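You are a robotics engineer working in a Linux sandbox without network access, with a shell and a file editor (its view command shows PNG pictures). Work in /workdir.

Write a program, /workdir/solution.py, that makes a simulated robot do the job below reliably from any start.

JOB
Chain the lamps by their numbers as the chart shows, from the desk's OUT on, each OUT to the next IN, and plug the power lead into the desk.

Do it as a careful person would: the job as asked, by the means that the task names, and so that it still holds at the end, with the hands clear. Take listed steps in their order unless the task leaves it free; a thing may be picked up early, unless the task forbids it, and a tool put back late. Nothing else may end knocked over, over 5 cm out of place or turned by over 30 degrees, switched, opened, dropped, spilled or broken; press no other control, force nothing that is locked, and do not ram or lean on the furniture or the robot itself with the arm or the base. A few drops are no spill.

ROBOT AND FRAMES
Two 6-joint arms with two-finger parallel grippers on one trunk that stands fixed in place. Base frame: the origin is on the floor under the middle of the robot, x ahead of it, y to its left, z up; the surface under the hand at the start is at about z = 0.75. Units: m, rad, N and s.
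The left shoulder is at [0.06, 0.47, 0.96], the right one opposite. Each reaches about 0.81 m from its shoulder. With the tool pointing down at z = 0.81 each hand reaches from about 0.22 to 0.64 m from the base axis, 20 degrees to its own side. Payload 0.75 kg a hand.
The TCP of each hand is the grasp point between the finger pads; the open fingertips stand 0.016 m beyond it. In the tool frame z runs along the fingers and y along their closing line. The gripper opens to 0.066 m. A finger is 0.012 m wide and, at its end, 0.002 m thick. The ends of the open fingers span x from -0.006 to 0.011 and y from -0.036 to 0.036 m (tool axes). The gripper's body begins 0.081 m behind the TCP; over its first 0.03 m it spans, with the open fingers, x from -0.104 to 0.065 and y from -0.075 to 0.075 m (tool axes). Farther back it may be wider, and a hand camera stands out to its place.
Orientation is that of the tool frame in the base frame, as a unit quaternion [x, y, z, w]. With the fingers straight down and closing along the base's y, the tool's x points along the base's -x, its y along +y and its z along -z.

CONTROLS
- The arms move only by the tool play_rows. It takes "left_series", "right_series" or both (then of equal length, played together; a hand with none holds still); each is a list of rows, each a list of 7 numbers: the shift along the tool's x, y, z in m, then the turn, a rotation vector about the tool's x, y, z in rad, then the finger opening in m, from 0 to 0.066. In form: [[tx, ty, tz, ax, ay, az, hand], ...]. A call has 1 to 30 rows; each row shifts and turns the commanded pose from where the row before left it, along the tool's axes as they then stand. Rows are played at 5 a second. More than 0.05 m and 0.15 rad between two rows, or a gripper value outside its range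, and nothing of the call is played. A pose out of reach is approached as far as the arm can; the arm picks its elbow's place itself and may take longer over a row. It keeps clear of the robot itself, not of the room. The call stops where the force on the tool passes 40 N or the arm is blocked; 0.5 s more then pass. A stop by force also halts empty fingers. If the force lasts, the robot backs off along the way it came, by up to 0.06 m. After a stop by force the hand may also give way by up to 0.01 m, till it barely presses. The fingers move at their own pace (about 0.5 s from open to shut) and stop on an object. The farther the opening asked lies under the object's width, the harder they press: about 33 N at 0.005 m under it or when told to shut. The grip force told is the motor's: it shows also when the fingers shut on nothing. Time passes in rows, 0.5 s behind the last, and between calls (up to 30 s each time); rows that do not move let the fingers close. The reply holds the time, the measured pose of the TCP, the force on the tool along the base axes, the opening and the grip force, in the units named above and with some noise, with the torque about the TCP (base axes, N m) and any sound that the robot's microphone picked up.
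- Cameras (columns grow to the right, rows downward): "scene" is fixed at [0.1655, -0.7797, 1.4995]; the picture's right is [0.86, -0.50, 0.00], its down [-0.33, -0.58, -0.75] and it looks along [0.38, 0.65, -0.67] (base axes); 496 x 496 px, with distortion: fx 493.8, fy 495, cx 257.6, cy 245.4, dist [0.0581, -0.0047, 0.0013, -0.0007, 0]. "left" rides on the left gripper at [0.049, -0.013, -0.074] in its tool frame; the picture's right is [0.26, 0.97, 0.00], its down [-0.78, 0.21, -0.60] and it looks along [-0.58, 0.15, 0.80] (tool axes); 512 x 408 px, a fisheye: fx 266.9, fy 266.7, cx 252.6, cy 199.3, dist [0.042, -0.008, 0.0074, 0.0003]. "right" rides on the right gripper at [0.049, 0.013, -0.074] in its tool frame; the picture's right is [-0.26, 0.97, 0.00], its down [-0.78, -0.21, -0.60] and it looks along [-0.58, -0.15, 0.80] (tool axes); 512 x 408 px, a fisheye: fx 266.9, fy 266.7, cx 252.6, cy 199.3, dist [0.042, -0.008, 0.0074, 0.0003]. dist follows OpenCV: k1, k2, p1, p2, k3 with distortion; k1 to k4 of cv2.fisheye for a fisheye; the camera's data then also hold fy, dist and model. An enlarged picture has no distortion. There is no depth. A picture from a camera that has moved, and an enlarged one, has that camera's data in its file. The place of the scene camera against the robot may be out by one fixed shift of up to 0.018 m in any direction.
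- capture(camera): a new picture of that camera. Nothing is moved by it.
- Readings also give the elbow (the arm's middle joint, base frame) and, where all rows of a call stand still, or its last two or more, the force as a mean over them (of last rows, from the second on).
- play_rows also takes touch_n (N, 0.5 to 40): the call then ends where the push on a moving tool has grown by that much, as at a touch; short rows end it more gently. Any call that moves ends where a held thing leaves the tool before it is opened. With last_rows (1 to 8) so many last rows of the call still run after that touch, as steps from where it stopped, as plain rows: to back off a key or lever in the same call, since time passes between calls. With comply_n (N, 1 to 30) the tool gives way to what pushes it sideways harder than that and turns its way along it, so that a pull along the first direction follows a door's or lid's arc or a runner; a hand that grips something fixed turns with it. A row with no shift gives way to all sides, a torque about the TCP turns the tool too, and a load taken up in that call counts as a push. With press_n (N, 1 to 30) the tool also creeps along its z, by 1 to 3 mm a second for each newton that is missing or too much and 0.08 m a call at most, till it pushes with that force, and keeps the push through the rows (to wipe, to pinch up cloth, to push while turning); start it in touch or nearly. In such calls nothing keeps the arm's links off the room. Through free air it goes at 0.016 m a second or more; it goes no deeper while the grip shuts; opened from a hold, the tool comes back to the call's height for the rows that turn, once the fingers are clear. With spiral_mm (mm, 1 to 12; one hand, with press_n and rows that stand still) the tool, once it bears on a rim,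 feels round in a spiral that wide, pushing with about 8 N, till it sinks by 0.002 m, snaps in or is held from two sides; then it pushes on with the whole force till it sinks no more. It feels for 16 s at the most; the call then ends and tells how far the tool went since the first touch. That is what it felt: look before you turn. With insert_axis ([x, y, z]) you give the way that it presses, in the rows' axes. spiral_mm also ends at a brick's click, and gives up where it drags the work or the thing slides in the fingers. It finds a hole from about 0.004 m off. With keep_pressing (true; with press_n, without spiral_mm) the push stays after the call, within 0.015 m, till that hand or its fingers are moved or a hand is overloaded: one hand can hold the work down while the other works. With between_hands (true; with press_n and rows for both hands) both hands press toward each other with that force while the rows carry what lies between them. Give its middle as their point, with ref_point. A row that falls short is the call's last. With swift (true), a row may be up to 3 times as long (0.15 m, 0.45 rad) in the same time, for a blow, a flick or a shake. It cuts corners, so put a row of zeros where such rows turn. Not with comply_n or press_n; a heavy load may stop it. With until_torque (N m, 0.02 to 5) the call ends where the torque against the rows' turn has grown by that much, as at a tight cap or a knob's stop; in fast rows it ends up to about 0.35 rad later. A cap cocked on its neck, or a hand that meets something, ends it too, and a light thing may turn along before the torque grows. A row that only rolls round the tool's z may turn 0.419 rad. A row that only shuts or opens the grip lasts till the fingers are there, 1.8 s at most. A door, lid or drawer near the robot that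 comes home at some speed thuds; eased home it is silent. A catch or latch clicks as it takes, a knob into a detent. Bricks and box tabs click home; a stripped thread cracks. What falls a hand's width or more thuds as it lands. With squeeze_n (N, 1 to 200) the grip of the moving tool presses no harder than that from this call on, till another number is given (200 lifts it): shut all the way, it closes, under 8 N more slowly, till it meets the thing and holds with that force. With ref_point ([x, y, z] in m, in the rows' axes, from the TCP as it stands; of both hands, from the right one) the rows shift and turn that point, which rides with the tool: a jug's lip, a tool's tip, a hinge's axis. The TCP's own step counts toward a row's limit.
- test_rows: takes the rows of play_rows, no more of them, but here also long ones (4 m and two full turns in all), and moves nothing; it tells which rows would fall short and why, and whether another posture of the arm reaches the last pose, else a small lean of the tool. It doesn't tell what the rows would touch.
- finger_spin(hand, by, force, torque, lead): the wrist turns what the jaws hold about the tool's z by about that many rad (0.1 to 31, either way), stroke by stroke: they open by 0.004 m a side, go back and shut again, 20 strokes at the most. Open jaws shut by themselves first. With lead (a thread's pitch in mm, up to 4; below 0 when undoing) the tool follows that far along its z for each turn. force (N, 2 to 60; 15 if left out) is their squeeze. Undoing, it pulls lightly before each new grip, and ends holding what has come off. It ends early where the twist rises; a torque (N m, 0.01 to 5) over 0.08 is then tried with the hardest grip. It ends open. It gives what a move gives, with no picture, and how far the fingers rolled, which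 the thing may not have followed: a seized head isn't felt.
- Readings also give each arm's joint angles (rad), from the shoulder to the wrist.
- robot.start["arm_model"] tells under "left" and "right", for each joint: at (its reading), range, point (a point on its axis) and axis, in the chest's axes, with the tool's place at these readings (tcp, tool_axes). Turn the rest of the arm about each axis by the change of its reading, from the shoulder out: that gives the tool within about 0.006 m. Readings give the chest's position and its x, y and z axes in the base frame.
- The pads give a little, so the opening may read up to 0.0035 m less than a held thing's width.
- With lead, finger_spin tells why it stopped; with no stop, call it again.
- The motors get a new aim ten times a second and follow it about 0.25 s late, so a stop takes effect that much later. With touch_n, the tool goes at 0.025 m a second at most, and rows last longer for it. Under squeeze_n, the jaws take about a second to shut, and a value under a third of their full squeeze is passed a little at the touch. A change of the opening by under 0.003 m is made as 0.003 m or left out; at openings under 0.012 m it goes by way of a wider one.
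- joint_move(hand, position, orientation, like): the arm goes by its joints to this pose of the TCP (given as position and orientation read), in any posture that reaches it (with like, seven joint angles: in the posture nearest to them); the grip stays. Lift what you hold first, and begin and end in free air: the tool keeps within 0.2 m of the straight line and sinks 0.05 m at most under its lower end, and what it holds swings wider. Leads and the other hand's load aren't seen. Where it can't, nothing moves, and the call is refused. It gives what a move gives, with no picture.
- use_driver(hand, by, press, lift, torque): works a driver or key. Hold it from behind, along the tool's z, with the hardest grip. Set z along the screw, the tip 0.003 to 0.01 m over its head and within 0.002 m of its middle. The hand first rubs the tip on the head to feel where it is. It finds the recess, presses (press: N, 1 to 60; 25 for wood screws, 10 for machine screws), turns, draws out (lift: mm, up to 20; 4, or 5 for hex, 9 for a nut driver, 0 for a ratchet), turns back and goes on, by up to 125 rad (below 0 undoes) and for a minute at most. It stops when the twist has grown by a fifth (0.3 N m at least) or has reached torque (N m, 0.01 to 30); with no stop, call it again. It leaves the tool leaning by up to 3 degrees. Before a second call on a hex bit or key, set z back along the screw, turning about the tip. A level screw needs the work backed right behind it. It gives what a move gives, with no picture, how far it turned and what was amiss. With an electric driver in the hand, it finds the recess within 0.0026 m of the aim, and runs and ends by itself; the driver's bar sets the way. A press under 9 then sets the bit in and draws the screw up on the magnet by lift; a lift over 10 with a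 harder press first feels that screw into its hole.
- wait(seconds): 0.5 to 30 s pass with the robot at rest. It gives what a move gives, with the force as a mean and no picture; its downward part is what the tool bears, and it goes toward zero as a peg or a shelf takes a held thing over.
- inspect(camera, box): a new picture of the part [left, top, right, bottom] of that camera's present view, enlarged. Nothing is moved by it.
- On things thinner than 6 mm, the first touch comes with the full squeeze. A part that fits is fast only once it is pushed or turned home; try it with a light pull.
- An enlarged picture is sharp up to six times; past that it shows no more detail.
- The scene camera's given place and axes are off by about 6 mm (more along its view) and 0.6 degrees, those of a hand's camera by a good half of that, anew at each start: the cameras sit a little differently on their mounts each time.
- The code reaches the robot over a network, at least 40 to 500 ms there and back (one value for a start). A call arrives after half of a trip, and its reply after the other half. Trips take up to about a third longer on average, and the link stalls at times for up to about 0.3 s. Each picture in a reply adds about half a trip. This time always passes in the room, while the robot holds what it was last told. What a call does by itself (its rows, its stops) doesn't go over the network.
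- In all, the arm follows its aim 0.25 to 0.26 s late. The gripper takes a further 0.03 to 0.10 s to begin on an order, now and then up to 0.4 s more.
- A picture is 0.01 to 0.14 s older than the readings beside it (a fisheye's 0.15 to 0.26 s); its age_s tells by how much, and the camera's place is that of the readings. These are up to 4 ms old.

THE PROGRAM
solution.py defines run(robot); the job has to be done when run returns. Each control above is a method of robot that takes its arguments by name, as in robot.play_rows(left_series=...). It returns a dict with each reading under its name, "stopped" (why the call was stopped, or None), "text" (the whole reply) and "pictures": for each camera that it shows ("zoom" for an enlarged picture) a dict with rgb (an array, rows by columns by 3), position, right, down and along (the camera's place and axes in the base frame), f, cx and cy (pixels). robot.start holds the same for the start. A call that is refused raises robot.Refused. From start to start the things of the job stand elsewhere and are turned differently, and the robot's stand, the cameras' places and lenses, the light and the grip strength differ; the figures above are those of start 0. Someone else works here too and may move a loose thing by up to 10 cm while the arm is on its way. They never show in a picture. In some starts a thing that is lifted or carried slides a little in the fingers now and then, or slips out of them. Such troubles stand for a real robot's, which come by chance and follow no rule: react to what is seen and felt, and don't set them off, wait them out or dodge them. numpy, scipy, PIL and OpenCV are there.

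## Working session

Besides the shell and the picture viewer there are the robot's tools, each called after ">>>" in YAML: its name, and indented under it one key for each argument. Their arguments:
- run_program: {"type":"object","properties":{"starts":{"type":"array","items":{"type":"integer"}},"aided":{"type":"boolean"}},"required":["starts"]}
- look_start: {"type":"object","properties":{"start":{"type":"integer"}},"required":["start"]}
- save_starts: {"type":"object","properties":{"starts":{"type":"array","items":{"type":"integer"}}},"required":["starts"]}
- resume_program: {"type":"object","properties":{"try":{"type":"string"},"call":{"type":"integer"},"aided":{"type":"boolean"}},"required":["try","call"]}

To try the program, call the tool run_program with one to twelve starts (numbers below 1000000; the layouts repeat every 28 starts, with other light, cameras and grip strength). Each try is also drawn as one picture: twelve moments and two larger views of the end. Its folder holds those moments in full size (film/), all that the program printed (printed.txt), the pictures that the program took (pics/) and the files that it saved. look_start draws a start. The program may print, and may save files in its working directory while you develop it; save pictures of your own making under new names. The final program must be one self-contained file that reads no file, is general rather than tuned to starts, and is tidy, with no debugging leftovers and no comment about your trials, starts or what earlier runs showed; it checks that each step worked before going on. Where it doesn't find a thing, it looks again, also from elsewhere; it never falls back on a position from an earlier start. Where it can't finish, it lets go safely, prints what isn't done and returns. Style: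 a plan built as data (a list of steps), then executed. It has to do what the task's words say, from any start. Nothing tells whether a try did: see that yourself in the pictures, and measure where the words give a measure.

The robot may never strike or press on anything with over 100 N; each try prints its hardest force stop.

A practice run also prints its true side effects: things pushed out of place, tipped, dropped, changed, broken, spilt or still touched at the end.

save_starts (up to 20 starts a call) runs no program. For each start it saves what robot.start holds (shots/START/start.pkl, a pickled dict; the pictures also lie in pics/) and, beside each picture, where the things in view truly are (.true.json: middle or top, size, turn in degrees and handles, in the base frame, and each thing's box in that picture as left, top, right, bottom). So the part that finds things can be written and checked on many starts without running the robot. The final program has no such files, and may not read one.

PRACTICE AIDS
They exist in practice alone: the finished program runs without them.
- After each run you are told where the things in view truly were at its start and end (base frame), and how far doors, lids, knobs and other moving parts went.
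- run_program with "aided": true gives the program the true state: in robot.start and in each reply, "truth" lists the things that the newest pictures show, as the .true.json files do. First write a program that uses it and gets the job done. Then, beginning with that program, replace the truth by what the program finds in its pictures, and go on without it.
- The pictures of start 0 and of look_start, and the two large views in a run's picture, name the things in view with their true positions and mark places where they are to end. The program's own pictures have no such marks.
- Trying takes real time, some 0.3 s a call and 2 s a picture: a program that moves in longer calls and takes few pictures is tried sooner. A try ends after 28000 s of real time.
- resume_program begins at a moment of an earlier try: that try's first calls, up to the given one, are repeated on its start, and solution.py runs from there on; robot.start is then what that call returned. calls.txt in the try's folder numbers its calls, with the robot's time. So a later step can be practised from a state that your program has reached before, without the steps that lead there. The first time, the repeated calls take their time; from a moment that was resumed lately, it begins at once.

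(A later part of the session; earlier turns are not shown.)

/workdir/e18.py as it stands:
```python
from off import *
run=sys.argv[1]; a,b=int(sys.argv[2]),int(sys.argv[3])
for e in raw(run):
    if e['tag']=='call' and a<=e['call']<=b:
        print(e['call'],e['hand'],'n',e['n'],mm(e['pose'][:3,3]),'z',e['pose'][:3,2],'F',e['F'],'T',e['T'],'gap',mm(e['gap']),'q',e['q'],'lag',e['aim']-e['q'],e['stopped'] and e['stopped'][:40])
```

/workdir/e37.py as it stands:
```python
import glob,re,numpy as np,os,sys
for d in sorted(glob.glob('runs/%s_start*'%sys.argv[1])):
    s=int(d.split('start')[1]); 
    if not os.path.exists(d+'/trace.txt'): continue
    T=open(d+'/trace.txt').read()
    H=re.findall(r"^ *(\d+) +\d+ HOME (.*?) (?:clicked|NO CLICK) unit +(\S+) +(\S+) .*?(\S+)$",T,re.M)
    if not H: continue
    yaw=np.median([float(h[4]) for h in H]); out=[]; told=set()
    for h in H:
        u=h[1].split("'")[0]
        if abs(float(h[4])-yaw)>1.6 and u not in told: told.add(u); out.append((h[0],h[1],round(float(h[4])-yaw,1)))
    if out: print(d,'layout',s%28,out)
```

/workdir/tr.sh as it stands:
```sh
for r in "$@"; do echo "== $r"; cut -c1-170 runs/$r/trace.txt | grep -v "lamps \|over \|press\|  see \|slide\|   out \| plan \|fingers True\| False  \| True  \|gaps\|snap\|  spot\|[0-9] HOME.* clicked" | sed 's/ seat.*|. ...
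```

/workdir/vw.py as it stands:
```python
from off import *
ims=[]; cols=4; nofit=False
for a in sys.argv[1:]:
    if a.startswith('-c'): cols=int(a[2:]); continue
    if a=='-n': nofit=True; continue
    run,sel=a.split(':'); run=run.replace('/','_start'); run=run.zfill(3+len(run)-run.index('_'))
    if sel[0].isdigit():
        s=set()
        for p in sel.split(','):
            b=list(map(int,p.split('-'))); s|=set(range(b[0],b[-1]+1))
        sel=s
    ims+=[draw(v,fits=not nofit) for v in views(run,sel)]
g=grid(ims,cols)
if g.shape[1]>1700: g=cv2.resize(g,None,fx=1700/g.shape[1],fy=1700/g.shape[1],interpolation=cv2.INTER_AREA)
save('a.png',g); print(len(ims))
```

>>> run_program:
  starts: [90,118,146,86,93,91,94,67,68,69,70,72]

```text
start 90: the program ran to its end; ended at 700 s after 526 calls; force stops 0; side effects: none; picture: runs/029_start90/film.png
truly, at the start (base frame, m): yellow lead middle [0.296, 0.314, 0.753]; yellow plug middle [0.401, 0.29, 0.757], turned -118.0 degrees; yellow plug middle [0.374, 0.241, 0.757], turned -118.0 degrees; red lead middle [0.34, 0.175, 0.753]; red plug middle [0.442, 0.208, 0.757], turned -88.0 degrees; red plug middle [0.445, 0.152, 0.757], turned -87.0 degrees; white lead middle [0.257, -0.022, 0.753]; white plug middle [0.363, -0.012, 0.757], turned -100.0 degrees; white plug middle [0.354, -0.067, 0.757], turned -100.0 degrees; blue lead middle [0.343, -0.196, 0.753]; blue plug middle [0.448, -0.177, 0.757], turned -95.0 degrees; blue plug middle [0.443, -0.233, 0.757], turned -95.0 degrees; orange lead middle [0.269, -0.346, 0.753]; orange plug middle [0.335, -0.262, 0.757], turned -53.0 degrees; orange plug middle [0.368, -0.307, 0.757], turned -53.0 degrees; power lead middle [0.4,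 0.398, 0.755]
truly, at the end (base frame, m): yellow lead middle [0.393, 0.218, 0.761]; yellow plug middle [0.496, 0.256, 0.774], turned -90.0 degrees; yellow plug middle [0.496, 0.179, 0.774], turned -90.0 degrees; red lead middle [0.405, 0.022, 0.762]; red plug middle [0.496, 0.122, 0.774], turned -88.0 degrees; red plug middle [0.496, -0.078, 0.774], turned -91.0 degrees; white lead middle [0.403, -0.043, 0.762]; white plug middle [0.496, 0.05, 0.774], turned -88.0 degrees; white plug middle [0.496, -0.133, 0.774], turned -91.0 degrees; blue lead middle [0.405, -0.105, 0.764]; blue plug middle [0.496, -0.006, 0.774], turned -90.0 degrees; blue plug middle [0.496, -0.206, 0.774], turned -91.0 degrees; orange lead middle [0.394, -0.297, 0.763]; orange plug middle [0.496, -0.262, 0.774], turned -90.0 degrees; orange plug middle [0.496, -0.334, 0.774], turned -90.0 degrees; power lead middle [0.415, 0.387, 0.759]

start 118: the program ran to its end; ended at 655 s after 510 calls; force stops 0; side effects: none; picture: runs/029_start118/film.png
truly, at the start (base frame, m): yellow lead middle [0.296, 0.314, 0.753]; yellow plug middle [0.401, 0.29, 0.757], turned -118.0 degrees; yellow plug middle [0.374, 0.241, 0.757], turned -118.0 degrees; red lead middle [0.34, 0.175, 0.753]; red plug middle [0.443, 0.208, 0.757], turned -88.0 degrees; red plug middle [0.445, 0.152, 0.757], turned -88.0 degrees; white lead middle [0.257, -0.022, 0.753]; white plug middle [0.363, -0.012, 0.757], turned -100.0 degrees; white plug middle [0.354, -0.067, 0.757], turned -100.0 degrees; blue lead middle [0.342, -0.196, 0.753]; blue plug middle [0.448, -0.177, 0.757], turned -95.0 degrees; blue plug middle [0.443, -0.233, 0.757], turned -95.0 degrees; orange lead middle [0.269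, -0.346, 0.753]; orange plug middle [0.334, -0.262, 0.757], turned -53.0 degrees; orange plug middle [0.368, -0.307, 0.757], turned -53.0 degrees; power lead middle [0.4, 0.397, 0.755]
truly, at the end (base frame, m): yellow lead middle [0.394, 0.219, 0.762]; yellow plug middle [0.496, 0.256, 0.774], turned -91.0 degrees; yellow plug middle [0.496, 0.179, 0.774], turned -90.0 degrees; red lead middle [0.421, 0.065, 0.781]; red plug middle [0.496, 0.122, 0.774], turned -90.0 degrees; red plug middle [0.491, -0.056, 0.774], turned -103.0 degrees; white lead middle [0.392, -0.022, 0.761]; white plug middle [0.496, 0.05, 0.774], turned -89.0 degrees; white plug middle [0.482, -0.112, 0.774], turned -103.0 degrees; blue lead middle [0.405, -0.104, 0.766]; blue plug middle [0.496, -0.006, 0.774], turned -90.0 degrees; blue plug middle [0.496, -0.206, 0.774], turned -91.0 degrees; orange lead middle [0.394, -0.299, 0.763]; orange plug middle [0.496, -0.262, 0.774], turned -90.0 degrees; orange plug middle [0.496, -0.335, 0.774], turned -88.0 degrees; power lead middle [0.416, 0.384, 0.759]

start 146: the program ran to its end; ended at 670 s after 522 calls; force stops 0; side effects: none; picture: runs/029_start146/film.png
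truly, at the start (base frame, m): yellow lead middle [0.296, 0.314, 0.753]; yellow plug middle [0.401, 0.29, 0.757], turned -118.0 degrees; yellow plug middle [0.374, 0.241, 0.757], turned -118.0 degrees; red lead middle [0.34, 0.175, 0.753]; red plug middle [0.443, 0.208, 0.757], turned -88.0 degrees; red plug middle [0.445, 0.152, 0.757], turned -88.0 degrees; white lead middle [0.257, -0.022, 0.753]; white plug middle [0.363, -0.012, 0.757], turned -100.0 degrees; white plug middle [0.354, -0.067, 0.757], turned -100.0 degrees; blue lead middle [0.342, -0.196, 0.753]; blue plug middle [0.448, -0.177, 0.757], turned -95.0 degrees; blue plug middle [0.443, -0.233, 0.757], turned -95.0 degrees; orange lead middle [0.269, -0.346, 0.753]; orange plug middle [0.334, -0.262, 0.757], turned -53.0 degrees; orange plug middle [0.368, -0.307, 0.757], turned -53.0 degrees; power lead middle [0.4, 0.397, 0.755]
truly, at the end (base frame, m): yellow lead middle [0.394, 0.218, 0.762]; yellow plug middle [0.496, 0.256, 0.774], turned -90.0 degrees; yellow plug middle [0.496, 0.178, 0.774], turned -90.0 degrees; red lead middle [0.405, 0.024, 0.762]; red plug middle [0.496, 0.122, 0.774], turned -89.0 degrees; red plug middle [0.496, -0.078, 0.774], turned -93.0 degrees; white lead middle [0.403, -0.042, 0.763]; white plug middle [0.496, 0.05, 0.774], turned -90.0 degrees; white plug middle [0.496, -0.135, 0.774], turned -90.0 degrees; blue lead middle [0.405, -0.105, 0.765]; blue plug middle [0.497, -0.006, 0.774], turned -90.0 degrees; blue plug middle [0.496, -0.206, 0.774], turned -91.0 degrees; orange lead middle [0.394, -0.299, 0.763]; orange plug middle [0.496, -0.262, 0.774], turned -90.0 degrees; orange plug middle [0.496, -0.334, 0.774], turned -89.0 degrees; power lead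 middle [0.416, 0.385, 0.759]

start 86: the program ran to its end; ended at 722 s after 524 calls; force stops 0; side effects: none; picture: runs/029_start86/film.png
truly, at the start (base frame, m): yellow lead middle [0.369, 0.207, 0.753]; yellow plug middle [0.476, 0.195, 0.757], turned -112.0 degrees; yellow plug middle [0.455, 0.143, 0.757], turned -112.0 degrees; red lead middle [0.394, 0.069, 0.753]; red plug middle [0.501, 0.056, 0.757], turned -112.0 degrees; red plug middle [0.48, 0.004, 0.757], turned -112.0 degrees; white lead middle [0.342, -0.108, 0.753]; white plug middle [0.417, -0.031, 0.757], turned -59.0 degrees; white plug middle [0.446, -0.079, 0.757], turned -59.0 degrees; blue lead middle [0.32, -0.21, 0.753]; blue plug middle [0.421, -0.172, 0.757], turned -85.0 degrees; blue plug middle [0.426, -0.228, 0.757], turned -85.0 degrees; orange lead middle [0.368, -0.36, 0.753]; orange plug middle [0.466, -0.317, 0.757], turned -82.0 degrees; orange plug middle [0.475, -0.372, 0.757], turned -81.0 degrees; power lead middle [0.446, 0.348, 0.755]
truly, at the end (base frame, m): yellow lead middle [0.444, 0.171, 0.762]; yellow plug middle [0.546, 0.211, 0.774], turned -90.0 degrees; yellow plug middle [0.546, 0.128, 0.774], turned -90.0 degrees; red lead middle [0.456, -0.028, 0.762]; red plug middle [0.546, 0.072, 0.774], turned -89.0 degrees; red plug middle [0.546, -0.128, 0.774], turned -91.0 degrees; white lead middle [0.452, -0.092, 0.762]; white plug middle [0.546, -0.002, 0.774], turned -90.0 degrees; white plug middle [0.546, -0.183, 0.774], turned -93.0 degrees; blue lead middle [0.455, -0.156, 0.764]; blue plug middle [0.546, -0.058, 0.774], turned -90.0 degrees; blue plug middle [0.546, -0.256, 0.774], turned -91.0 degrees; orange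 lead middle [0.444, -0.347, 0.763]; orange plug middle [0.546, -0.312, 0.774], turned -90.0 degrees; orange plug middle [0.546, -0.384, 0.774], turned -90.0 degrees; power lead middle [0.466, 0.337, 0.76]

start 93: the program ran to its end; ended at 701 s after 557 calls; force stops 0; side effects: none; picture: runs/029_start93/film.png
truly, at the start (base frame, m): yellow lead middle [0.343, 0.064, 0.754]; yellow plug middle [0.423, 0.132, 0.757], turned -65.0 degrees; yellow plug middle [0.45, 0.083, 0.758], turned -67.0 degrees; red lead middle [0.402, 0.011, 0.754]; red plug middle [0.498, -0.027, 0.757], turned -129.0 degrees; red plug middle [0.471, -0.077, 0.757], turned -130.0 degrees; white lead middle [0.346, -0.112, 0.753]; white plug middle [0.452, -0.127, 0.757], turned -113.0 degrees; white plug middle [0.43, -0.179, 0.757], turned -113.0 degrees; blue lead middle [0.32, -0.301, 0.753]; blue plug middle [0.419, -0.262, 0.757], turned -83.0 degrees; blue plug middle [0.426, -0.317, 0.757], turned -83.0 degrees; orange lead middle [0.365, -0.486, 0.753]; orange plug middle [0.462, -0.443, 0.757], turned -81.0 degrees; orange plug middle [0.471, -0.498, 0.757], turned -81.0 degrees; power lead middle [0.438, 0.258, 0.755]
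truly, at the end (base frame, m): yellow lead middle [0.462, 0.026, 0.764]; yellow plug middle [0.546, 0.104, 0.774], turned -87.0 degrees; yellow plug middle [0.546, 0.029, 0.774], turned -90.0 degrees; red lead middle [0.459, -0.114, 0.764]; red plug middle [0.546, -0.028, 0.774], turned -90.0 degrees; red plug middle [0.546, -0.227, 0.774], turned -93.0 degrees; white lead middle [0.451, -0.194, 0.763]; white plug middle [0.546, -0.102, 0.774], turned -89.0 degrees; white plug middle [0.545, -0.283, 0.774], turned -93.0 degrees; blue lead middle [0.455, -0.256, 0.765]; blue plug middle [0.546, -0.158, 0.774], turned -90.0 degrees; blue plug middle [0.546, -0.356, 0.774], turned -91.0 degrees; orange lead middle [0.444, -0.455, 0.762]; orange plug middle [0.546, -0.412, 0.773], turned -90.0 degrees; orange plug middle [0.546, -0.497, 0.774], turned -88.0 degrees; power lead middle [0.466, 0.228, 0.76]

start 91: the program ran to its end; ended at 709 s after 565 calls; force stops 0; side effects: none; picture: runs/029_start91/film.png
truly, at the start (base frame, m): yellow lead middle [0.36, 0.245, 0.753]; yellow plug middle [0.465, 0.269, 0.757], turned -92.0 degrees; yellow plug middle [0.463, 0.213, 0.757], turned -92.0 degrees; red lead middle [0.401, 0.123, 0.753]; red plug middle [0.501, 0.162, 0.757], turned -84.0 degrees; red plug middle [0.507, 0.106, 0.757], turned -84.0 degrees; white lead middle [0.39, -0.028, 0.753]; white plug middle [0.484, 0.022, 0.757], turned -77.0 degrees; white plug middle [0.497, -0.033, 0.757], turned -77.0 degrees; blue lead middle [0.362, -0.196, 0.753]; blue plug middle [0.463, -0.158, 0.757], turned -85.0 degrees; blue plug middle [0.468, -0.214, 0.757], turned -85.0 degrees; orange lead middle [0.403, -0.233, 0.754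]; orange plug middle [0.502, -0.275, 0.757], turned -128.0 degrees; orange plug middle [0.467, -0.319, 0.757], turned -128.0 degrees; power lead middle [0.438, 0.413, 0.755]
truly, at the end (base frame, m): yellow lead middle [0.444, 0.218, 0.762]; yellow plug middle [0.546, 0.257, 0.774], turned -90.0 degrees; yellow plug middle [0.546, 0.178, 0.774], turned -90.0 degrees; red lead middle [0.455, 0.027, 0.763]; red plug middle [0.546, 0.121, 0.774], turned -86.0 degrees; red plug middle [0.546, -0.077, 0.774], turned -91.0 degrees; white lead middle [0.452, -0.043, 0.761]; white plug middle [0.546, 0.049, 0.774], turned -88.0 degrees; white plug middle [0.545, -0.133, 0.774], turned -92.0 degrees; blue lead middle [0.456, -0.114, 0.764]; blue plug middle [0.546, -0.007, 0.774], turned -89.0 degrees; orange lead middle [0.466, -0.253, 0.769]; orange plug middle [0.546, -0.262, 0.774], turned -91.0 degrees; orange plug middle [0.546, -0.334, 0.774], turned -91.0 degrees; power lead middle [0.466, 0.379, 0.759]; black plug middle [0.544, 0.327, 0.774], turned -90.0 degrees

start 94: the program ran to its end; ended at 768 s after 592 calls; force stops 0; side effects: none; picture: runs/029_start94/film.png
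truly, at the start (base frame, m): yellow lead middle [0.376, 0.297, 0.753]; yellow plug middle [0.48, 0.274, 0.757], turned -118.0 degrees; yellow plug middle [0.454, 0.225, 0.757], turned -117.0 degrees; red lead middle [0.382, 0.083, 0.753]; red plug middle [0.464, 0.153, 0.757], turned -65.0 degrees; red plug middle [0.488, 0.102, 0.757], turned -65.0 degrees; white lead middle [0.366, -0.053, 0.753]; white plug middle [0.471, -0.029, 0.757], turned -92.0 degrees; white plug middle [0.469, -0.085, 0.757], turned -92.0 degrees; blue lead middle [0.268, -0.153, 0.75]; blue plug middle [0.366, -0.109, 0.757], turned -81.0 degrees; blue plug middle [0.375, -0.165, 0.757], turned -81.0 degrees; orange lead middle [0.338, -0.322, 0.753]; orange plug middle [0.436, -0.279, 0.757], turned -81.0 degrees; orange plug middle [0.444, -0.334, 0.757], turned -81.0 degrees; power lead middle [0.437, 0.418, 0.755]
truly, at the end (base frame, m): yellow lead middle [0.444, 0.218, 0.762]; yellow plug middle [0.546, 0.256, 0.774], turned -90.0 degrees; yellow plug middle [0.546, 0.178, 0.774], turned -90.0 degrees; red lead middle [0.455, 0.022, 0.762]; red plug middle [0.546, 0.121, 0.774], turned -87.0 degrees; red plug middle [0.546, -0.078, 0.774], turned -92.0 degrees; white lead middle [0.453, -0.042, 0.763]; white plug middle [0.546, 0.051, 0.774], turned -90.0 degrees; blue lead middle [0.455, -0.105, 0.765]; orange lead middle [0.444, -0.303, 0.762]; orange plug middle [0.547, -0.262, 0.774], turned -90.0 degrees; orange plug middle [0.546, -0.342, 0.774], turned -87.0 degrees; power lead middle [0.466, 0.379, 0.759]; black plug middle [0.544, 0.326, 0.774], turned -90.0 degrees; number five lamp middle [0.608, -0.37, 0.824], turned -90.0 degrees; control desk middle [0.606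, 0.291, 0.778], turned -90.0 degrees

start 67: the program ran to its end; ended at 665 s after 470 calls; force stops 0; side effects: none; picture: runs/029_start67/film.png
truly, at the start (base frame, m): yellow lead middle [0.328, 0.166, 0.753]; yellow plug middle [0.433, 0.143, 0.757], turned -118.0 degrees; yellow plug middle [0.407, 0.094, 0.757], turned -118.0 degrees; red lead middle [0.293, 0.003, 0.753]; red plug middle [0.4, 0.014, 0.757], turned -100.0 degrees; red plug middle [0.39, -0.042, 0.757], turned -100.0 degrees; white lead middle [0.277, -0.206, 0.753]; white plug middle [0.364, -0.143, 0.757], turned -69.0 degrees; white plug middle [0.384, -0.196, 0.757], turned -69.0 degrees; blue lead middle [0.347, -0.296, 0.753]; blue plug middle [0.454, -0.296, 0.757], turned -105.0 degrees; blue plug middle [0.44, -0.35, 0.757], turned -105.0 degrees; orange lead middle [0.261, -0.359, 0.753]; orange plug middle [0.366, -0.38, 0.757], turned -117.0 degrees; orange plug middle [0.341, -0.43, 0.757], turned -117.0 degrees; power lead middle [0.394, 0.263, 0.756]
truly, at the end (base frame, m): yellow lead middle [0.394, 0.068, 0.761]; yellow plug middle [0.496, 0.105, 0.774], turned -90.0 degrees; yellow plug middle [0.496, 0.028, 0.774], turned -90.0 degrees; red lead middle [0.406, -0.128, 0.762]; red plug middle [0.496, -0.029, 0.774], turned -89.0 degrees; red plug middle [0.496, -0.228, 0.774], turned -91.0 degrees; white lead middle [0.402, -0.193, 0.763]; white plug middle [0.496, -0.101, 0.774], turned -89.0 degrees; white plug middle [0.496, -0.284, 0.774], turned -91.0 degrees; blue lead middle [0.405, -0.256, 0.764]; blue plug middle [0.496, -0.157, 0.774], turned -89.0 degrees; blue plug middle [0.496, -0.356, 0.774], turned -90.0 degrees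; orange lead middle [0.394, -0.447, 0.763]; orange plug middle [0.496, -0.413, 0.774], turned -90.0 degrees; orange plug middle [0.496, -0.483, 0.774], turned -91.0 degrees; power lead middle [0.419, 0.246, 0.76]

start 68: the program ran to its end; ended at 819 s after 590 calls; force stops 0; side effects: none; picture: runs/029_start68/film.png
truly, at the start (base frame, m): yellow lead middle [0.373, 0.215, 0.753]; yellow plug middle [0.48, 0.207, 0.757], turned -109.0 degrees; yellow plug middle [0.461, 0.154, 0.757], turned -109.0 degrees; red lead middle [0.313, 0.12, 0.753]; red plug middle [0.42, 0.106, 0.757], turned -113.0 degrees; red plug middle [0.398, 0.054, 0.757], turned -113.0 degrees; white lead middle [0.357, -0.154, 0.755]; white plug middle [0.427, -0.083, 0.757], turned -64.0 degrees; white plug middle [0.474, -0.139, 0.757], turned -74.0 degrees; blue lead middle [0.314, -0.165, 0.753]; blue plug middle [0.415, -0.203, 0.758], turned -125.0 degrees; blue plug middle [0.382, -0.248, 0.757], turned -125.0 degrees; orange lead middle [0.363, -0.306, 0.753]; orange plug middle [0.468, -0.287, 0.757], turned -95.0 degrees; orange plug middle [0.464, -0.343, 0.757], turned -95.0 degrees; power lead middle [0.446, 0.354, 0.755]
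truly, at the end (base frame, m): yellow lead middle [0.444, 0.169, 0.762]; yellow plug middle [0.546, 0.209, 0.774], turned -90.0 degrees; yellow plug middle [0.546, 0.128, 0.774], turned -90.0 degrees; red lead middle [0.456, -0.028, 0.762]; red plug middle [0.546, 0.072, 0.774], turned -90.0 degrees; red plug middle [0.546, -0.13, 0.774], turned -91.0 degrees; white lead middle [0.452, -0.093, 0.763]; white plug middle [0.546, -0.001, 0.774], turned -90.0 degrees; white plug middle [0.546, -0.186, 0.774], turned -93.0 degrees; blue lead middle [0.455, -0.155, 0.762]; blue plug middle [0.546, -0.057, 0.774], turned -90.0 degrees; blue plug middle [0.546, -0.256, 0.774], turned -91.0 degrees; orange lead middle [0.444, -0.355, 0.761]; orange plug middle [0.546, -0.312, 0.774], turned -90.0 degrees; orange plug middle [0.546, -0.401, 0.773], turned -90.0 degrees; power lead middle [0.466, 0.33, 0.758]
lamp 3's OUT: the right arm didn't arrive (stopped in row 5 (right hand): the held thing left the tool; the commanded pose is now the measured one)

start 69: the program ran to its end; ended at 616 s after 515 calls; force stops 0; side effects: none; picture: runs/029_start69/film.png
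truly, at the start (base frame, m): yellow lead middle [0.355, 0.189, 0.753]; yellow plug middle [0.461, 0.176, 0.757], turned -112.0 degrees; yellow plug middle [0.44, 0.124, 0.757], turned -112.0 degrees; red lead middle [0.363, 0.013, 0.753]; red plug middle [0.469, -0.004, 0.757], turned -114.0 degrees; red plug middle [0.446, -0.055, 0.757], turned -114.0 degrees; white lead middle [0.41, -0.172, 0.753]; white plug middle [0.513, -0.146, 0.757], turned -91.0 degrees; white plug middle [0.513, -0.202, 0.757], turned -91.0 degrees; blue lead middle [0.305, -0.313, 0.754]; blue plug middle [0.389, -0.244, 0.757], turned -68.0 degrees; blue plug middle [0.406, -0.29, 0.758], turned -57.0 degrees; orange lead middle [0.36, -0.381, 0.756]; orange plug middle [0.462, -0.398, 0.757], turned -116.0 degrees; orange plug middle [0.445, -0.452, 0.757], turned -117.0 degrees; power lead middle [0.436, 0.294, 0.755]
truly, at the end (base frame, m): yellow lead middle [0.444, 0.118, 0.762]; yellow plug middle [0.546, 0.156, 0.774], turned -90.0 degrees; yellow plug middle [0.546, 0.079, 0.774], turned -90.0 degrees; red lead middle [0.455, -0.075, 0.764]; red plug middle [0.546, 0.022, 0.774], turned -89.0 degrees; red plug middle [0.546, -0.177, 0.774], turned -93.0 degrees; white lead middle [0.453, -0.143, 0.761]; white plug middle [0.546, -0.051, 0.774], turned -89.0 degrees; white plug middle [0.546, -0.234, 0.774], turned -91.0 degrees; blue lead middle [0.456, -0.213, 0.764]; blue plug middle [0.546, -0.107, 0.774], turned -89.0 degrees; blue plug middle [0.546, -0.306, 0.774], turned -91.0 degrees; orange lead middle [0.467, -0.356, 0.767]; orange plug middle [0.547, -0.362, 0.774], turned -90.0 degrees; orange plug middle [0.547, -0.439, 0.774], turned -90.0 degrees; power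 lead middle [0.466, 0.287, 0.759]

start 70: the program ran to its end; ended at 717 s after 480 calls; force stops 0; side effects: none; picture: runs/029_start70/film.png
truly, at the start (base frame, m): yellow lead middle [0.337, 0.176, 0.753]; yellow plug middle [0.441, 0.203, 0.757], turned -90.0 degrees; yellow plug middle [0.44, 0.147, 0.757], turned -90.0 degrees; red lead middle [0.337, 0.049, 0.755]; red plug middle [0.428, 0.088, 0.757], turned -69.0 degrees; red plug middle [0.448, 0.036, 0.757], turned -69.0 degrees; white lead middle [0.278, -0.002, 0.753]; white plug middle [0.383, 0.018, 0.757], turned -94.0 degrees; white plug middle [0.379, -0.038, 0.757], turned -94.0 degrees; blue lead middle [0.31, -0.207, 0.753]; blue plug middle [0.4, -0.149, 0.757], turned -70.0 degrees; blue plug middle [0.419, -0.202, 0.757], turned -75.0 degrees; orange lead middle [0.28, -0.28, 0.755]; orange plug middle [0.385, -0.274, 0.758], turned -104.0 degrees; orange plug middle [0.378, -0.33, 0.757], turned -103.0 degrees; power lead middle [0.394, 0.417, 0.755]
truly, at the end (base frame, m): yellow lead middle [0.394, 0.218, 0.762]; yellow plug middle [0.496, 0.255, 0.774], turned -90.0 degrees; yellow plug middle [0.496, 0.179, 0.774], turned -90.0 degrees; red lead middle [0.407, 0.03, 0.762]; red plug middle [0.496, 0.122, 0.774], turned -88.0 degrees; red plug middle [0.496, -0.078, 0.774], turned -90.0 degrees; white lead middle [0.403, -0.043, 0.763]; white plug middle [0.496, 0.05, 0.774], turned -89.0 degrees; white plug middle [0.496, -0.134, 0.774], turned -91.0 degrees; blue lead middle [0.405, -0.105, 0.765]; blue plug middle [0.496, -0.206, 0.774], turned -91.0 degrees; orange lead middle [0.394, -0.298, 0.763]; orange plug middle [0.496, -0.262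, 0.774], turned -90.0 degrees; orange plug middle [0.496, -0.334, 0.774], turned -90.0 degrees; power lead middle [0.416, 0.378, 0.76]; black plug middle [0.494, 0.326, 0.775], turned -91.0 degrees

start 72: the program ran to its end; ended at 679 s after 543 calls; force stops 0; side effects: none; picture: runs/029_start72/film.png
truly, at the start (base frame, m): yellow lead middle [0.302, 0.261, 0.753]; yellow plug middle [0.407, 0.282, 0.757], turned -94.0 degrees; yellow plug middle [0.404, 0.226, 0.757], turned -94.0 degrees; red lead middle [0.362, 0.089, 0.753]; red plug middle [0.465, 0.118, 0.757], turned -90.0 degrees; red plug middle [0.466, 0.062, 0.757], turned -90.0 degrees; white lead middle [0.321, -0.11, 0.754]; white plug middle [0.393, -0.031, 0.757], turned -56.0 degrees; white plug middle [0.421, -0.072, 0.757], turned -55.0 degrees; blue lead middle [0.286, -0.16, 0.754]; blue plug middle [0.392, -0.149, 0.758], turned -101.0 degrees; blue plug middle [0.384, -0.206, 0.757], turned -99.0 degrees; orange lead middle [0.292, -0.376, 0.753]; orange plug middle [0.371, -0.303, 0.757], turned -63.0 degrees; orange plug middle [0.397, -0.353, 0.757], turned -63.0 degrees; power lead middle [0.386, 0.409, 0.755]
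truly, at the end (base frame, m): yellow lead middle [0.394, 0.22, 0.762]; yellow plug middle [0.496, 0.259, 0.774], turned -90.0 degrees; yellow plug middle [0.496, 0.178, 0.774], turned -90.0 degrees; red lead middle [0.405, 0.022, 0.762]; red plug middle [0.496, 0.121, 0.774], turned -87.0 degrees; red plug middle [0.496, -0.076, 0.774], turned -90.0 degrees; white lead middle [0.402, -0.043, 0.764]; white plug middle [0.496, 0.05, 0.774], turned -88.0 degrees; white plug middle [0.496, -0.132, 0.774], turned -90.0 degrees; blue lead middle [0.405, -0.103, 0.762]; blue plug middle [0.496, -0.006, 0.774], turned -90.0 degrees; blue plug middle [0.496, -0.206, 0.774], turned -92.0 degrees; orange lead middle [0.394, -0.298, 0.762]; orange plug middle [0.496, -0.262, 0.774], turned -90.0 degrees; orange plug middle [0.496, -0.334, 0.774], turned -90.0 degrees; power lead middle [0.416, 0.379, 0.759]
```

```bash
cd /workdir && sh tr.sh 029_start90 029_start118 029_start146; for d in runs/029_*; do echo $d $(grep -c "HOME.*clicked" $d/trace.txt) $(grep -c "MADE WAY" $d/trace.txt); done; python3 e37.py 029; python3 vw.py 29/118:50-260 -c8 -n
```

```text
== 029_start90
 54 76 IN THE WAY the desk's OUT red(449,206,2,0.60) of lamp 1's OUT by 30
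 63 88 pick left tilt 18 skew 0 along -17 CROSSED red(415,146,2,1.00) gap 15.6
 69 97 put down 409.0 80.7 h-38.4
 69 97 MADE WAY for lamp 1's OUT [435.9 105.9] True
 71 99 IN THE WAY the desk's OUT red(448,206,-1,0.93) of lamp 1's OUT by 30
 80 111 pick left tilt 18 skew 0 along -17 CROSSED red(411,206,0,1.00) gap 15.6
 86 120 put down 416.3 148.2 h-33.5
 97 134 pick left tilt 18 skew 0 along -17 CROSSED yel(374,299,-28,1.00) gap 15.6
 130 175 pick left tilt 18 skew 0 along -17 CROSSED yel(391,208,-31,1.00) gap 15.6
 162 214 pick left tilt 18 skew 0 along -17 SNUG CROSSED HEMMED red(406,154,-30,1.00) gap 15.6
 190 254 STAGING red(439,62,-18,0.88) for [502.7 -78.4]
 199 266 pick left tilt 18 skew 0 along -17 red(440,61,-18,0.97) gap 15.6
 205 275 put down 412.2 -66.1 h-61.3
 217 295 pick right tilt 18 skew 0 along -17 CROSSED red(408,-39,-60,1.00) gap 16.0
 250 338 pick right tilt 18 skew 0 along -17 whi(365,-66,-9,0.88) gap 15.6
 277 374 STAGING whi(375,-7,59,0.81) for [502.5 48.9]
 287 390 slid search, q was 0.00 1.0 0.0 3.5 | -0.0 -12.0 -0.0
 287 390 pick right tilt 18 skew 0 along -24 SNUG CROSSED whi(356,-38,56,0.99) gap 15.6
 293 400 put down 350.5 74.8 h78.2
 305 419 pick left tilt 26 skew 0 along -17 SNUG whi(348,73,82,1.00) gap 15.6
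 339 466 pick right tilt 35 skew 0 along -17 blu(444,-173,-4,1.00) gap 15.6
 376 513 pick right tilt 18 skew 0 along -17 CROSSED blu(424,-194,-54,0.86) gap 15.6
 410 555 pick right tilt 18 skew 22 along -17 CROSSED ora(307,-272,57,1.00) gap 16.0
 443 595 pick right tilt 18 skew 0 along -17 CROSSED ora(382,-315,-33,1.00) gap 15.6
 498 668 pick left tilt 18 skew 0 along -17 bla(445,339,6,0.99) gap 16.7
== 029_start118
 54 75 IN THE WAY the desk's OUT red(450,205,1,0.96) of lamp 1's OUT by 30
 63 86 pick left tilt 18 skew 0 along -17 red(442,150,2,1.00) gap 15.8
 69 95 put down 409.7 79.9 h-38.1
 69 95 MADE WAY for lamp 1's OUT [436.6 105.1] True
 71 97 IN THE WAY the desk's OUT red(450,205,1,0.96) of lamp 1's OUT by 30
 80 108 pick left tilt 18 skew 0 along -17 CROSSED red(410,201,1,0.99) gap 15.8
 86 118 put down 417.9 136.0 h-35.9
 97 132 pick left tilt 18 skew 22 along -17 CROSSED yel(379,304,-7,1.00) gap 16.0
 130 172 pick left tilt 18 skew 0 along -17 yel(430,190,-24,1.00) gap 15.8
 162 211 pick left tilt 18 skew 0 along -17 CROSSED red(385,155,-34,1.00) gap 15.8
 189 248 STAGING red(438,62,-15,0.93) for [502.4 -79.8]
 198 260 pick left tilt 18 skew 0 along -17 CROSSED red(398,67,-15,0.97) gap 15.8
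 204 269 put down 410.7 -66.7 h-60.0
 216 288 pick right tilt 18 skew 0 along -17 red(416,-59,-62,1.00) gap 16.0
 252 334 pick right tilt 18 skew 0 along -17 whi(364,-69,-9,0.90) gap 15.8
 284 375 pick left tilt 18 skew -22 along -24 SNUG CROSSED whi(378,-21,33,0.87) gap 16.0
 324 426 pick right tilt 35 skew 0 along -17 blu(443,-172,-3,1.00) gap 16.0
 354 465 pick right tilt 18 skew 0 along -17 CROSSED blu(426,-192,-55,0.99) gap 15.8
 386 505 pick right tilt 18 skew -22 along -17 CROSSED ora(317,-282,15,1.00) gap 16.0
 417 542 pick right tilt 18 skew 0 along -17 CROSSED ora(378,-308,-40,1.00) gap 16.0
 459 594 follow failed white 505.3 -134.8 773.6 | 0.0 0.0 -0.1 q 0.00 c 0.01
 483 625 pick left tilt 18 skew 0 along -17 bla(443,333,5,0.96) gap 16.0
== 029_start146
 54 73 IN THE WAY the desk's OUT red(449,207,0,0.93) of lamp 1's OUT by 30
 63 84 pick left tilt 18 skew 0 along -17 CROSSED red(415,146,2,1.00) gap 16.0
 69 93 put down 408.9 81.4 h-38.1
 69 93 MADE WAY for lamp 1's OUT [435.5 106.5] True
 71 95 IN THE WAY the desk's OUT red(448,207,0,0.93) of lamp 1's OUT by 31
 80 107 pick left tilt 18 skew 0 along -17 CROSSED red(413,207,-1,1.00) gap 16.0
 86 116 put down 415.4 138.1 h-37.6
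 97 129 pick left tilt 18 skew 0 along -17 CROSSED yel(373,302,-28,1.00) gap 16.0
 131 168 pick left tilt 18 skew 0 along -17 yel(427,192,-28,1.00) gap 16.0
 163 207 pick left tilt 18 skew 0 along -17 CROSSED HEMMED red(407,150,-36,1.00) gap 16.0
 190 244 STAGING red(437,62,-18,0.90) for [502.8 -78.3]
 199 256 pick left tilt 18 skew 0 along -17 red(438,63,-18,1.00) gap 16.0
 205 265 put down 431.3 -75.3 h-57.7
 217 284 pick right tilt 18 skew 0 along -17 CROSSED red(415,-36,-55,1.00) gap 16.0
 249 324 pick right tilt 18 skew 0 along -17 whi(363,-69,-8,0.89) gap 16.0
 273 354 STAGING whi(378,-3,59,0.69) for [502.5 49.2]
 283 370 pick right tilt 18 skew 0 along -24 SNUG CROSSED whi(363,-37,60,0.90) gap 16.0
 289 378 put down 342.5 78.1 h81.8
 301 397 pick left tilt 26 skew 0 along -17 whi(341,75,84,0.99) gap 16.0
 340 449 pick right tilt 35 skew 0 along -17 blu(444,-176,-5,0.90) gap 16.0
 373 490 pick right tilt 18 skew 0 along -17 CROSSED blu(427,-192,-54,0.92) gap 16.0
 406 530 pick right tilt 18 skew 22 along -17 CROSSED ora(307,-273,57,1.00) gap 16.4
 438 568 pick right tilt 18 skew 0 along -17 CROSSED ora(385,-311,-33,1.00) gap 16.0
 496 642 pick left tilt 18 skew 0 along -17 bla(444,340,6,0.89) gap 16.0
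runs/029_start118 22 1
runs/029_start146 22 1
runs/029_start67 22 0
runs/029_start68 22 0
runs/029_start69 22 0
runs/029_start70 22 0
runs/029_start72 22 0
runs/029_start86 22 0
runs/029_start90 22 1
runs/029_start91 22 0
runs/029_start93 22 0
runs/029_start94 22 0
runs/029_start118 layout 6 [('461', "lamp 2's OUT", np.float64(-11.3))]
53
```

View /workdir/v/a.png

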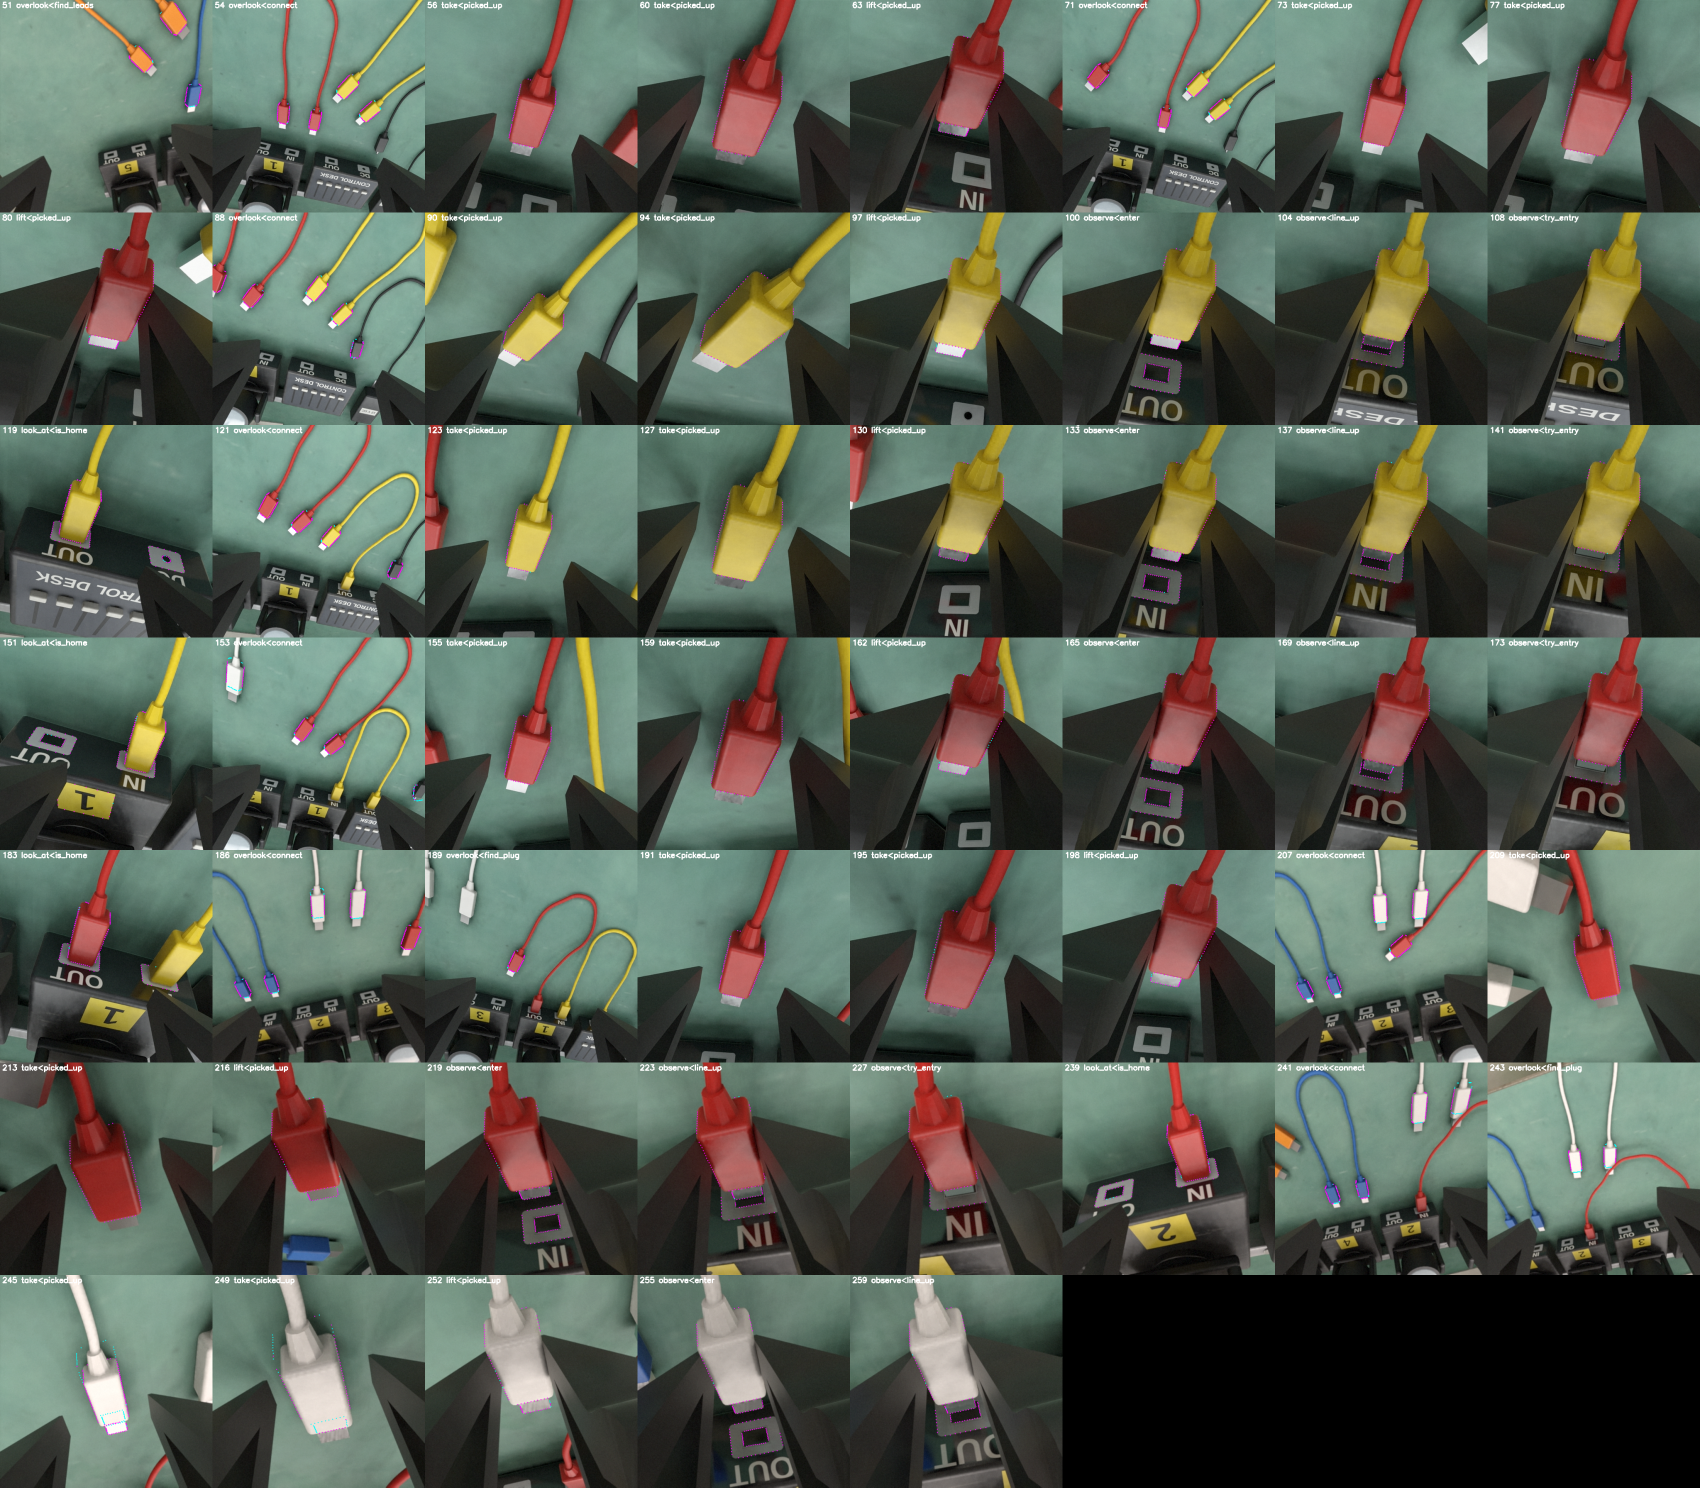

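```bash
cd /workdir && python3 vw.py 29/118:270-324,455-466 -c6 -n; cut -c1-170 runs/029_start118/trace.txt | awk '$1>=272 && $1<=316'; python3 e18.py 029_start118 280 290
```

```text
22
 272   357    out 0.3   -1.5   -0.0    1.3 |   1.7   2.8   0.5
 272   357 HOME lamp 2's OUT clicked unit  505.4 -106.8  750.0 |   0.0   0.0  -0.1
 275   364    over whi(377,-5,55,0.68)
 275   364    over whi(377,-5,55,0.68)
 284   375 pick left tilt 18 skew -22 along -24 SNUG CROSSED whi(378,-21,33,0.87) gap 16.0 seat    3.3    0.1   -0.2 |  -0.0  -1.5   0.3
 287   380   see True kin [-33.2  -3.8  -0.4] vis [-34.3  -3.8   0.9] seat   -1.4   -0.4    1.7 |  -0.3   1.4   0.6 q 0.90
 291   384   see True kin [-7.6 -2.2  0.4] vis [-7.  -2.3  0.3] seat    0.8    0.2   -0.8 |   0.0  -1.5  -0.6 q 0.89
 293   386   see True kin [-6.  -2.  -0.5] vis [-4.9 -2.2 -1. ] seat    0.4    0.1   -0.3 |  -0.4  -0.5  -0.1 q 0.90
 295   388   see True kin [-4.7 -1.7 -0.8] vis [-4.2 -1.6 -0.6] seat   -0.1   -0.0    0.1 |  -0.3   0.1   0.2 q 0.87
 297   390   see True kin [-4.3 -1.3 -0.3] vis [-4.2 -1.5  0.4] seat   -0.1   -0.0    0.0 |  -0.2   0.0   0.2 q 0.90
 300   394   press 5 [ 1.1 -0.7 -0.2] F [-14.8   8.6   2.8] lag [24.8 21.8  1.3] 
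 301   394   see True kin [ 1.1 -0.7 -0.2] vis [1.3 0.2 0.2] seat   -0.2    0.5    0.5 |   0.4  -0.4   1.2 q 0.90
 302   396   press 8 [ 4.3  0.7 -0.1] F [-15.6   6.6   1.7] lag [32.8 29.3  3.4] 
 303   397   press 10 [6.1 0.7 0.1] F [-13.7   0.2   4.6] lag [40.5 35.7  4.3] 
 304   398   press 12 [ 6.8  0.4 -0.1] F [-25.5  12.    4.1] lag [47.9 42.   5.8] 
 305   399    !! None snap []
 305   399   press 14 [10.3  0.7  0. ] F [-21.8   5.    2.7] lag [51.6 47.1  7. ] 
 310   404    out 0.8   -0.8   -0.2    0.1 |  -0.8  -0.2   1.2
 310   404 HOME lamp 3's IN clicked unit  503.3   19.8  750.0 |   0.0   0.0  -0.4
 313   412    over blu(455,-178,-5,0.89)
 313   412    over blu(455,-178,-5,0.89)
 315   414    over blu(449,-234,-5,0.94) blu(454,-179,-4,0.92)
280 left n 5 [361.3 -25.6 777.2] z [ 0.26  0.18 -0.95] F [-4.4  8.5  2.9] T [0.21 0.   0.07] gap 29.8 q [ 1.15  1.12  0.68 -0.38  1.4   1.79] lag [-0.   -0.01  0.03 -0.   -0.02  0.01] None
282 left n 1 [361.7 -26.  777. ] z [ 0.26  0.18 -0.95] F [-5.4 12.2  3.9] T [-0.16  0.09 -0.03] gap 16.0 q [ 1.15  1.13  0.67 -0.38  1.4   1.79] lag [-0.   -0.01  0.03 -0.   -0.02  0.01] None
283 left n 5 [354.3 -37.1 793. ] z [ 0.25  0.19 -0.95] F [ 1.3 -2.4 -5.5] T [-0.2  -0.15 -0.08] gap 16.0 q [ 1.17  1.18  0.51 -0.38  1.52  1.76] lag [-0.   -0.06  0.05  0.   -0.03  0.01] None
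285 left n 9 [413.3  42.1 802.7] z [ 0.28 -0.01 -0.96] F [ 0.1 -2.2  2.6] T [0.12 0.12 0.12] gap 16.0 q [ 0.98  0.78  1.27 -0.35  0.93  1.12] lag [-0.01  0.01  0.01 -0.01 -0.   -0.  ] None
286 left n 4 [430.5  44.  791.2] z [ 0.28 -0.   -0.96] F [-6.3  7.6  1.9] T [-0.13 -0.12 -0.07] gap 16.0 q [ 0.95  0.83  1.21 -0.35  0.94  1.09] lag [-0.01  0.    0.   -0.   -0.   -0.  ] None
288 left n 3 [446.2  44.3 788.3] z [ 0.3  -0.   -0.95] F [-6.3  7.4  2.4] T [0.13 0.15 0.16] gap 16.0 q [ 0.94  0.86  1.16 -0.36  0.94  1.06] lag [-0.01  0.    0.   -0.01 -0.01  0.  ] None
289 left n 2 [453.7  45.9 789.8] z [ 0.31 -0.   -0.95] F [-6.8  8.   1.7] T [-0.14 -0.15 -0.08] gap 16.0 q [ 0.92  0.87  1.15 -0.37  0.94  1.05] lag [-0.01  0.    0.   -0.01 -0.   -0.  ] None
290 left n 1 [457.   46.1 789.5] z [ 0.31 -0.01 -0.95] F [-7.2  7.6  1.9] T [-0.13 -0.2  -0.03] gap 16.0 q [ 0.92  0.87  1.13 -0.36  0.95  1.04] lag [-0.02  0.    0.   -0.   -0.    0.  ] None
```

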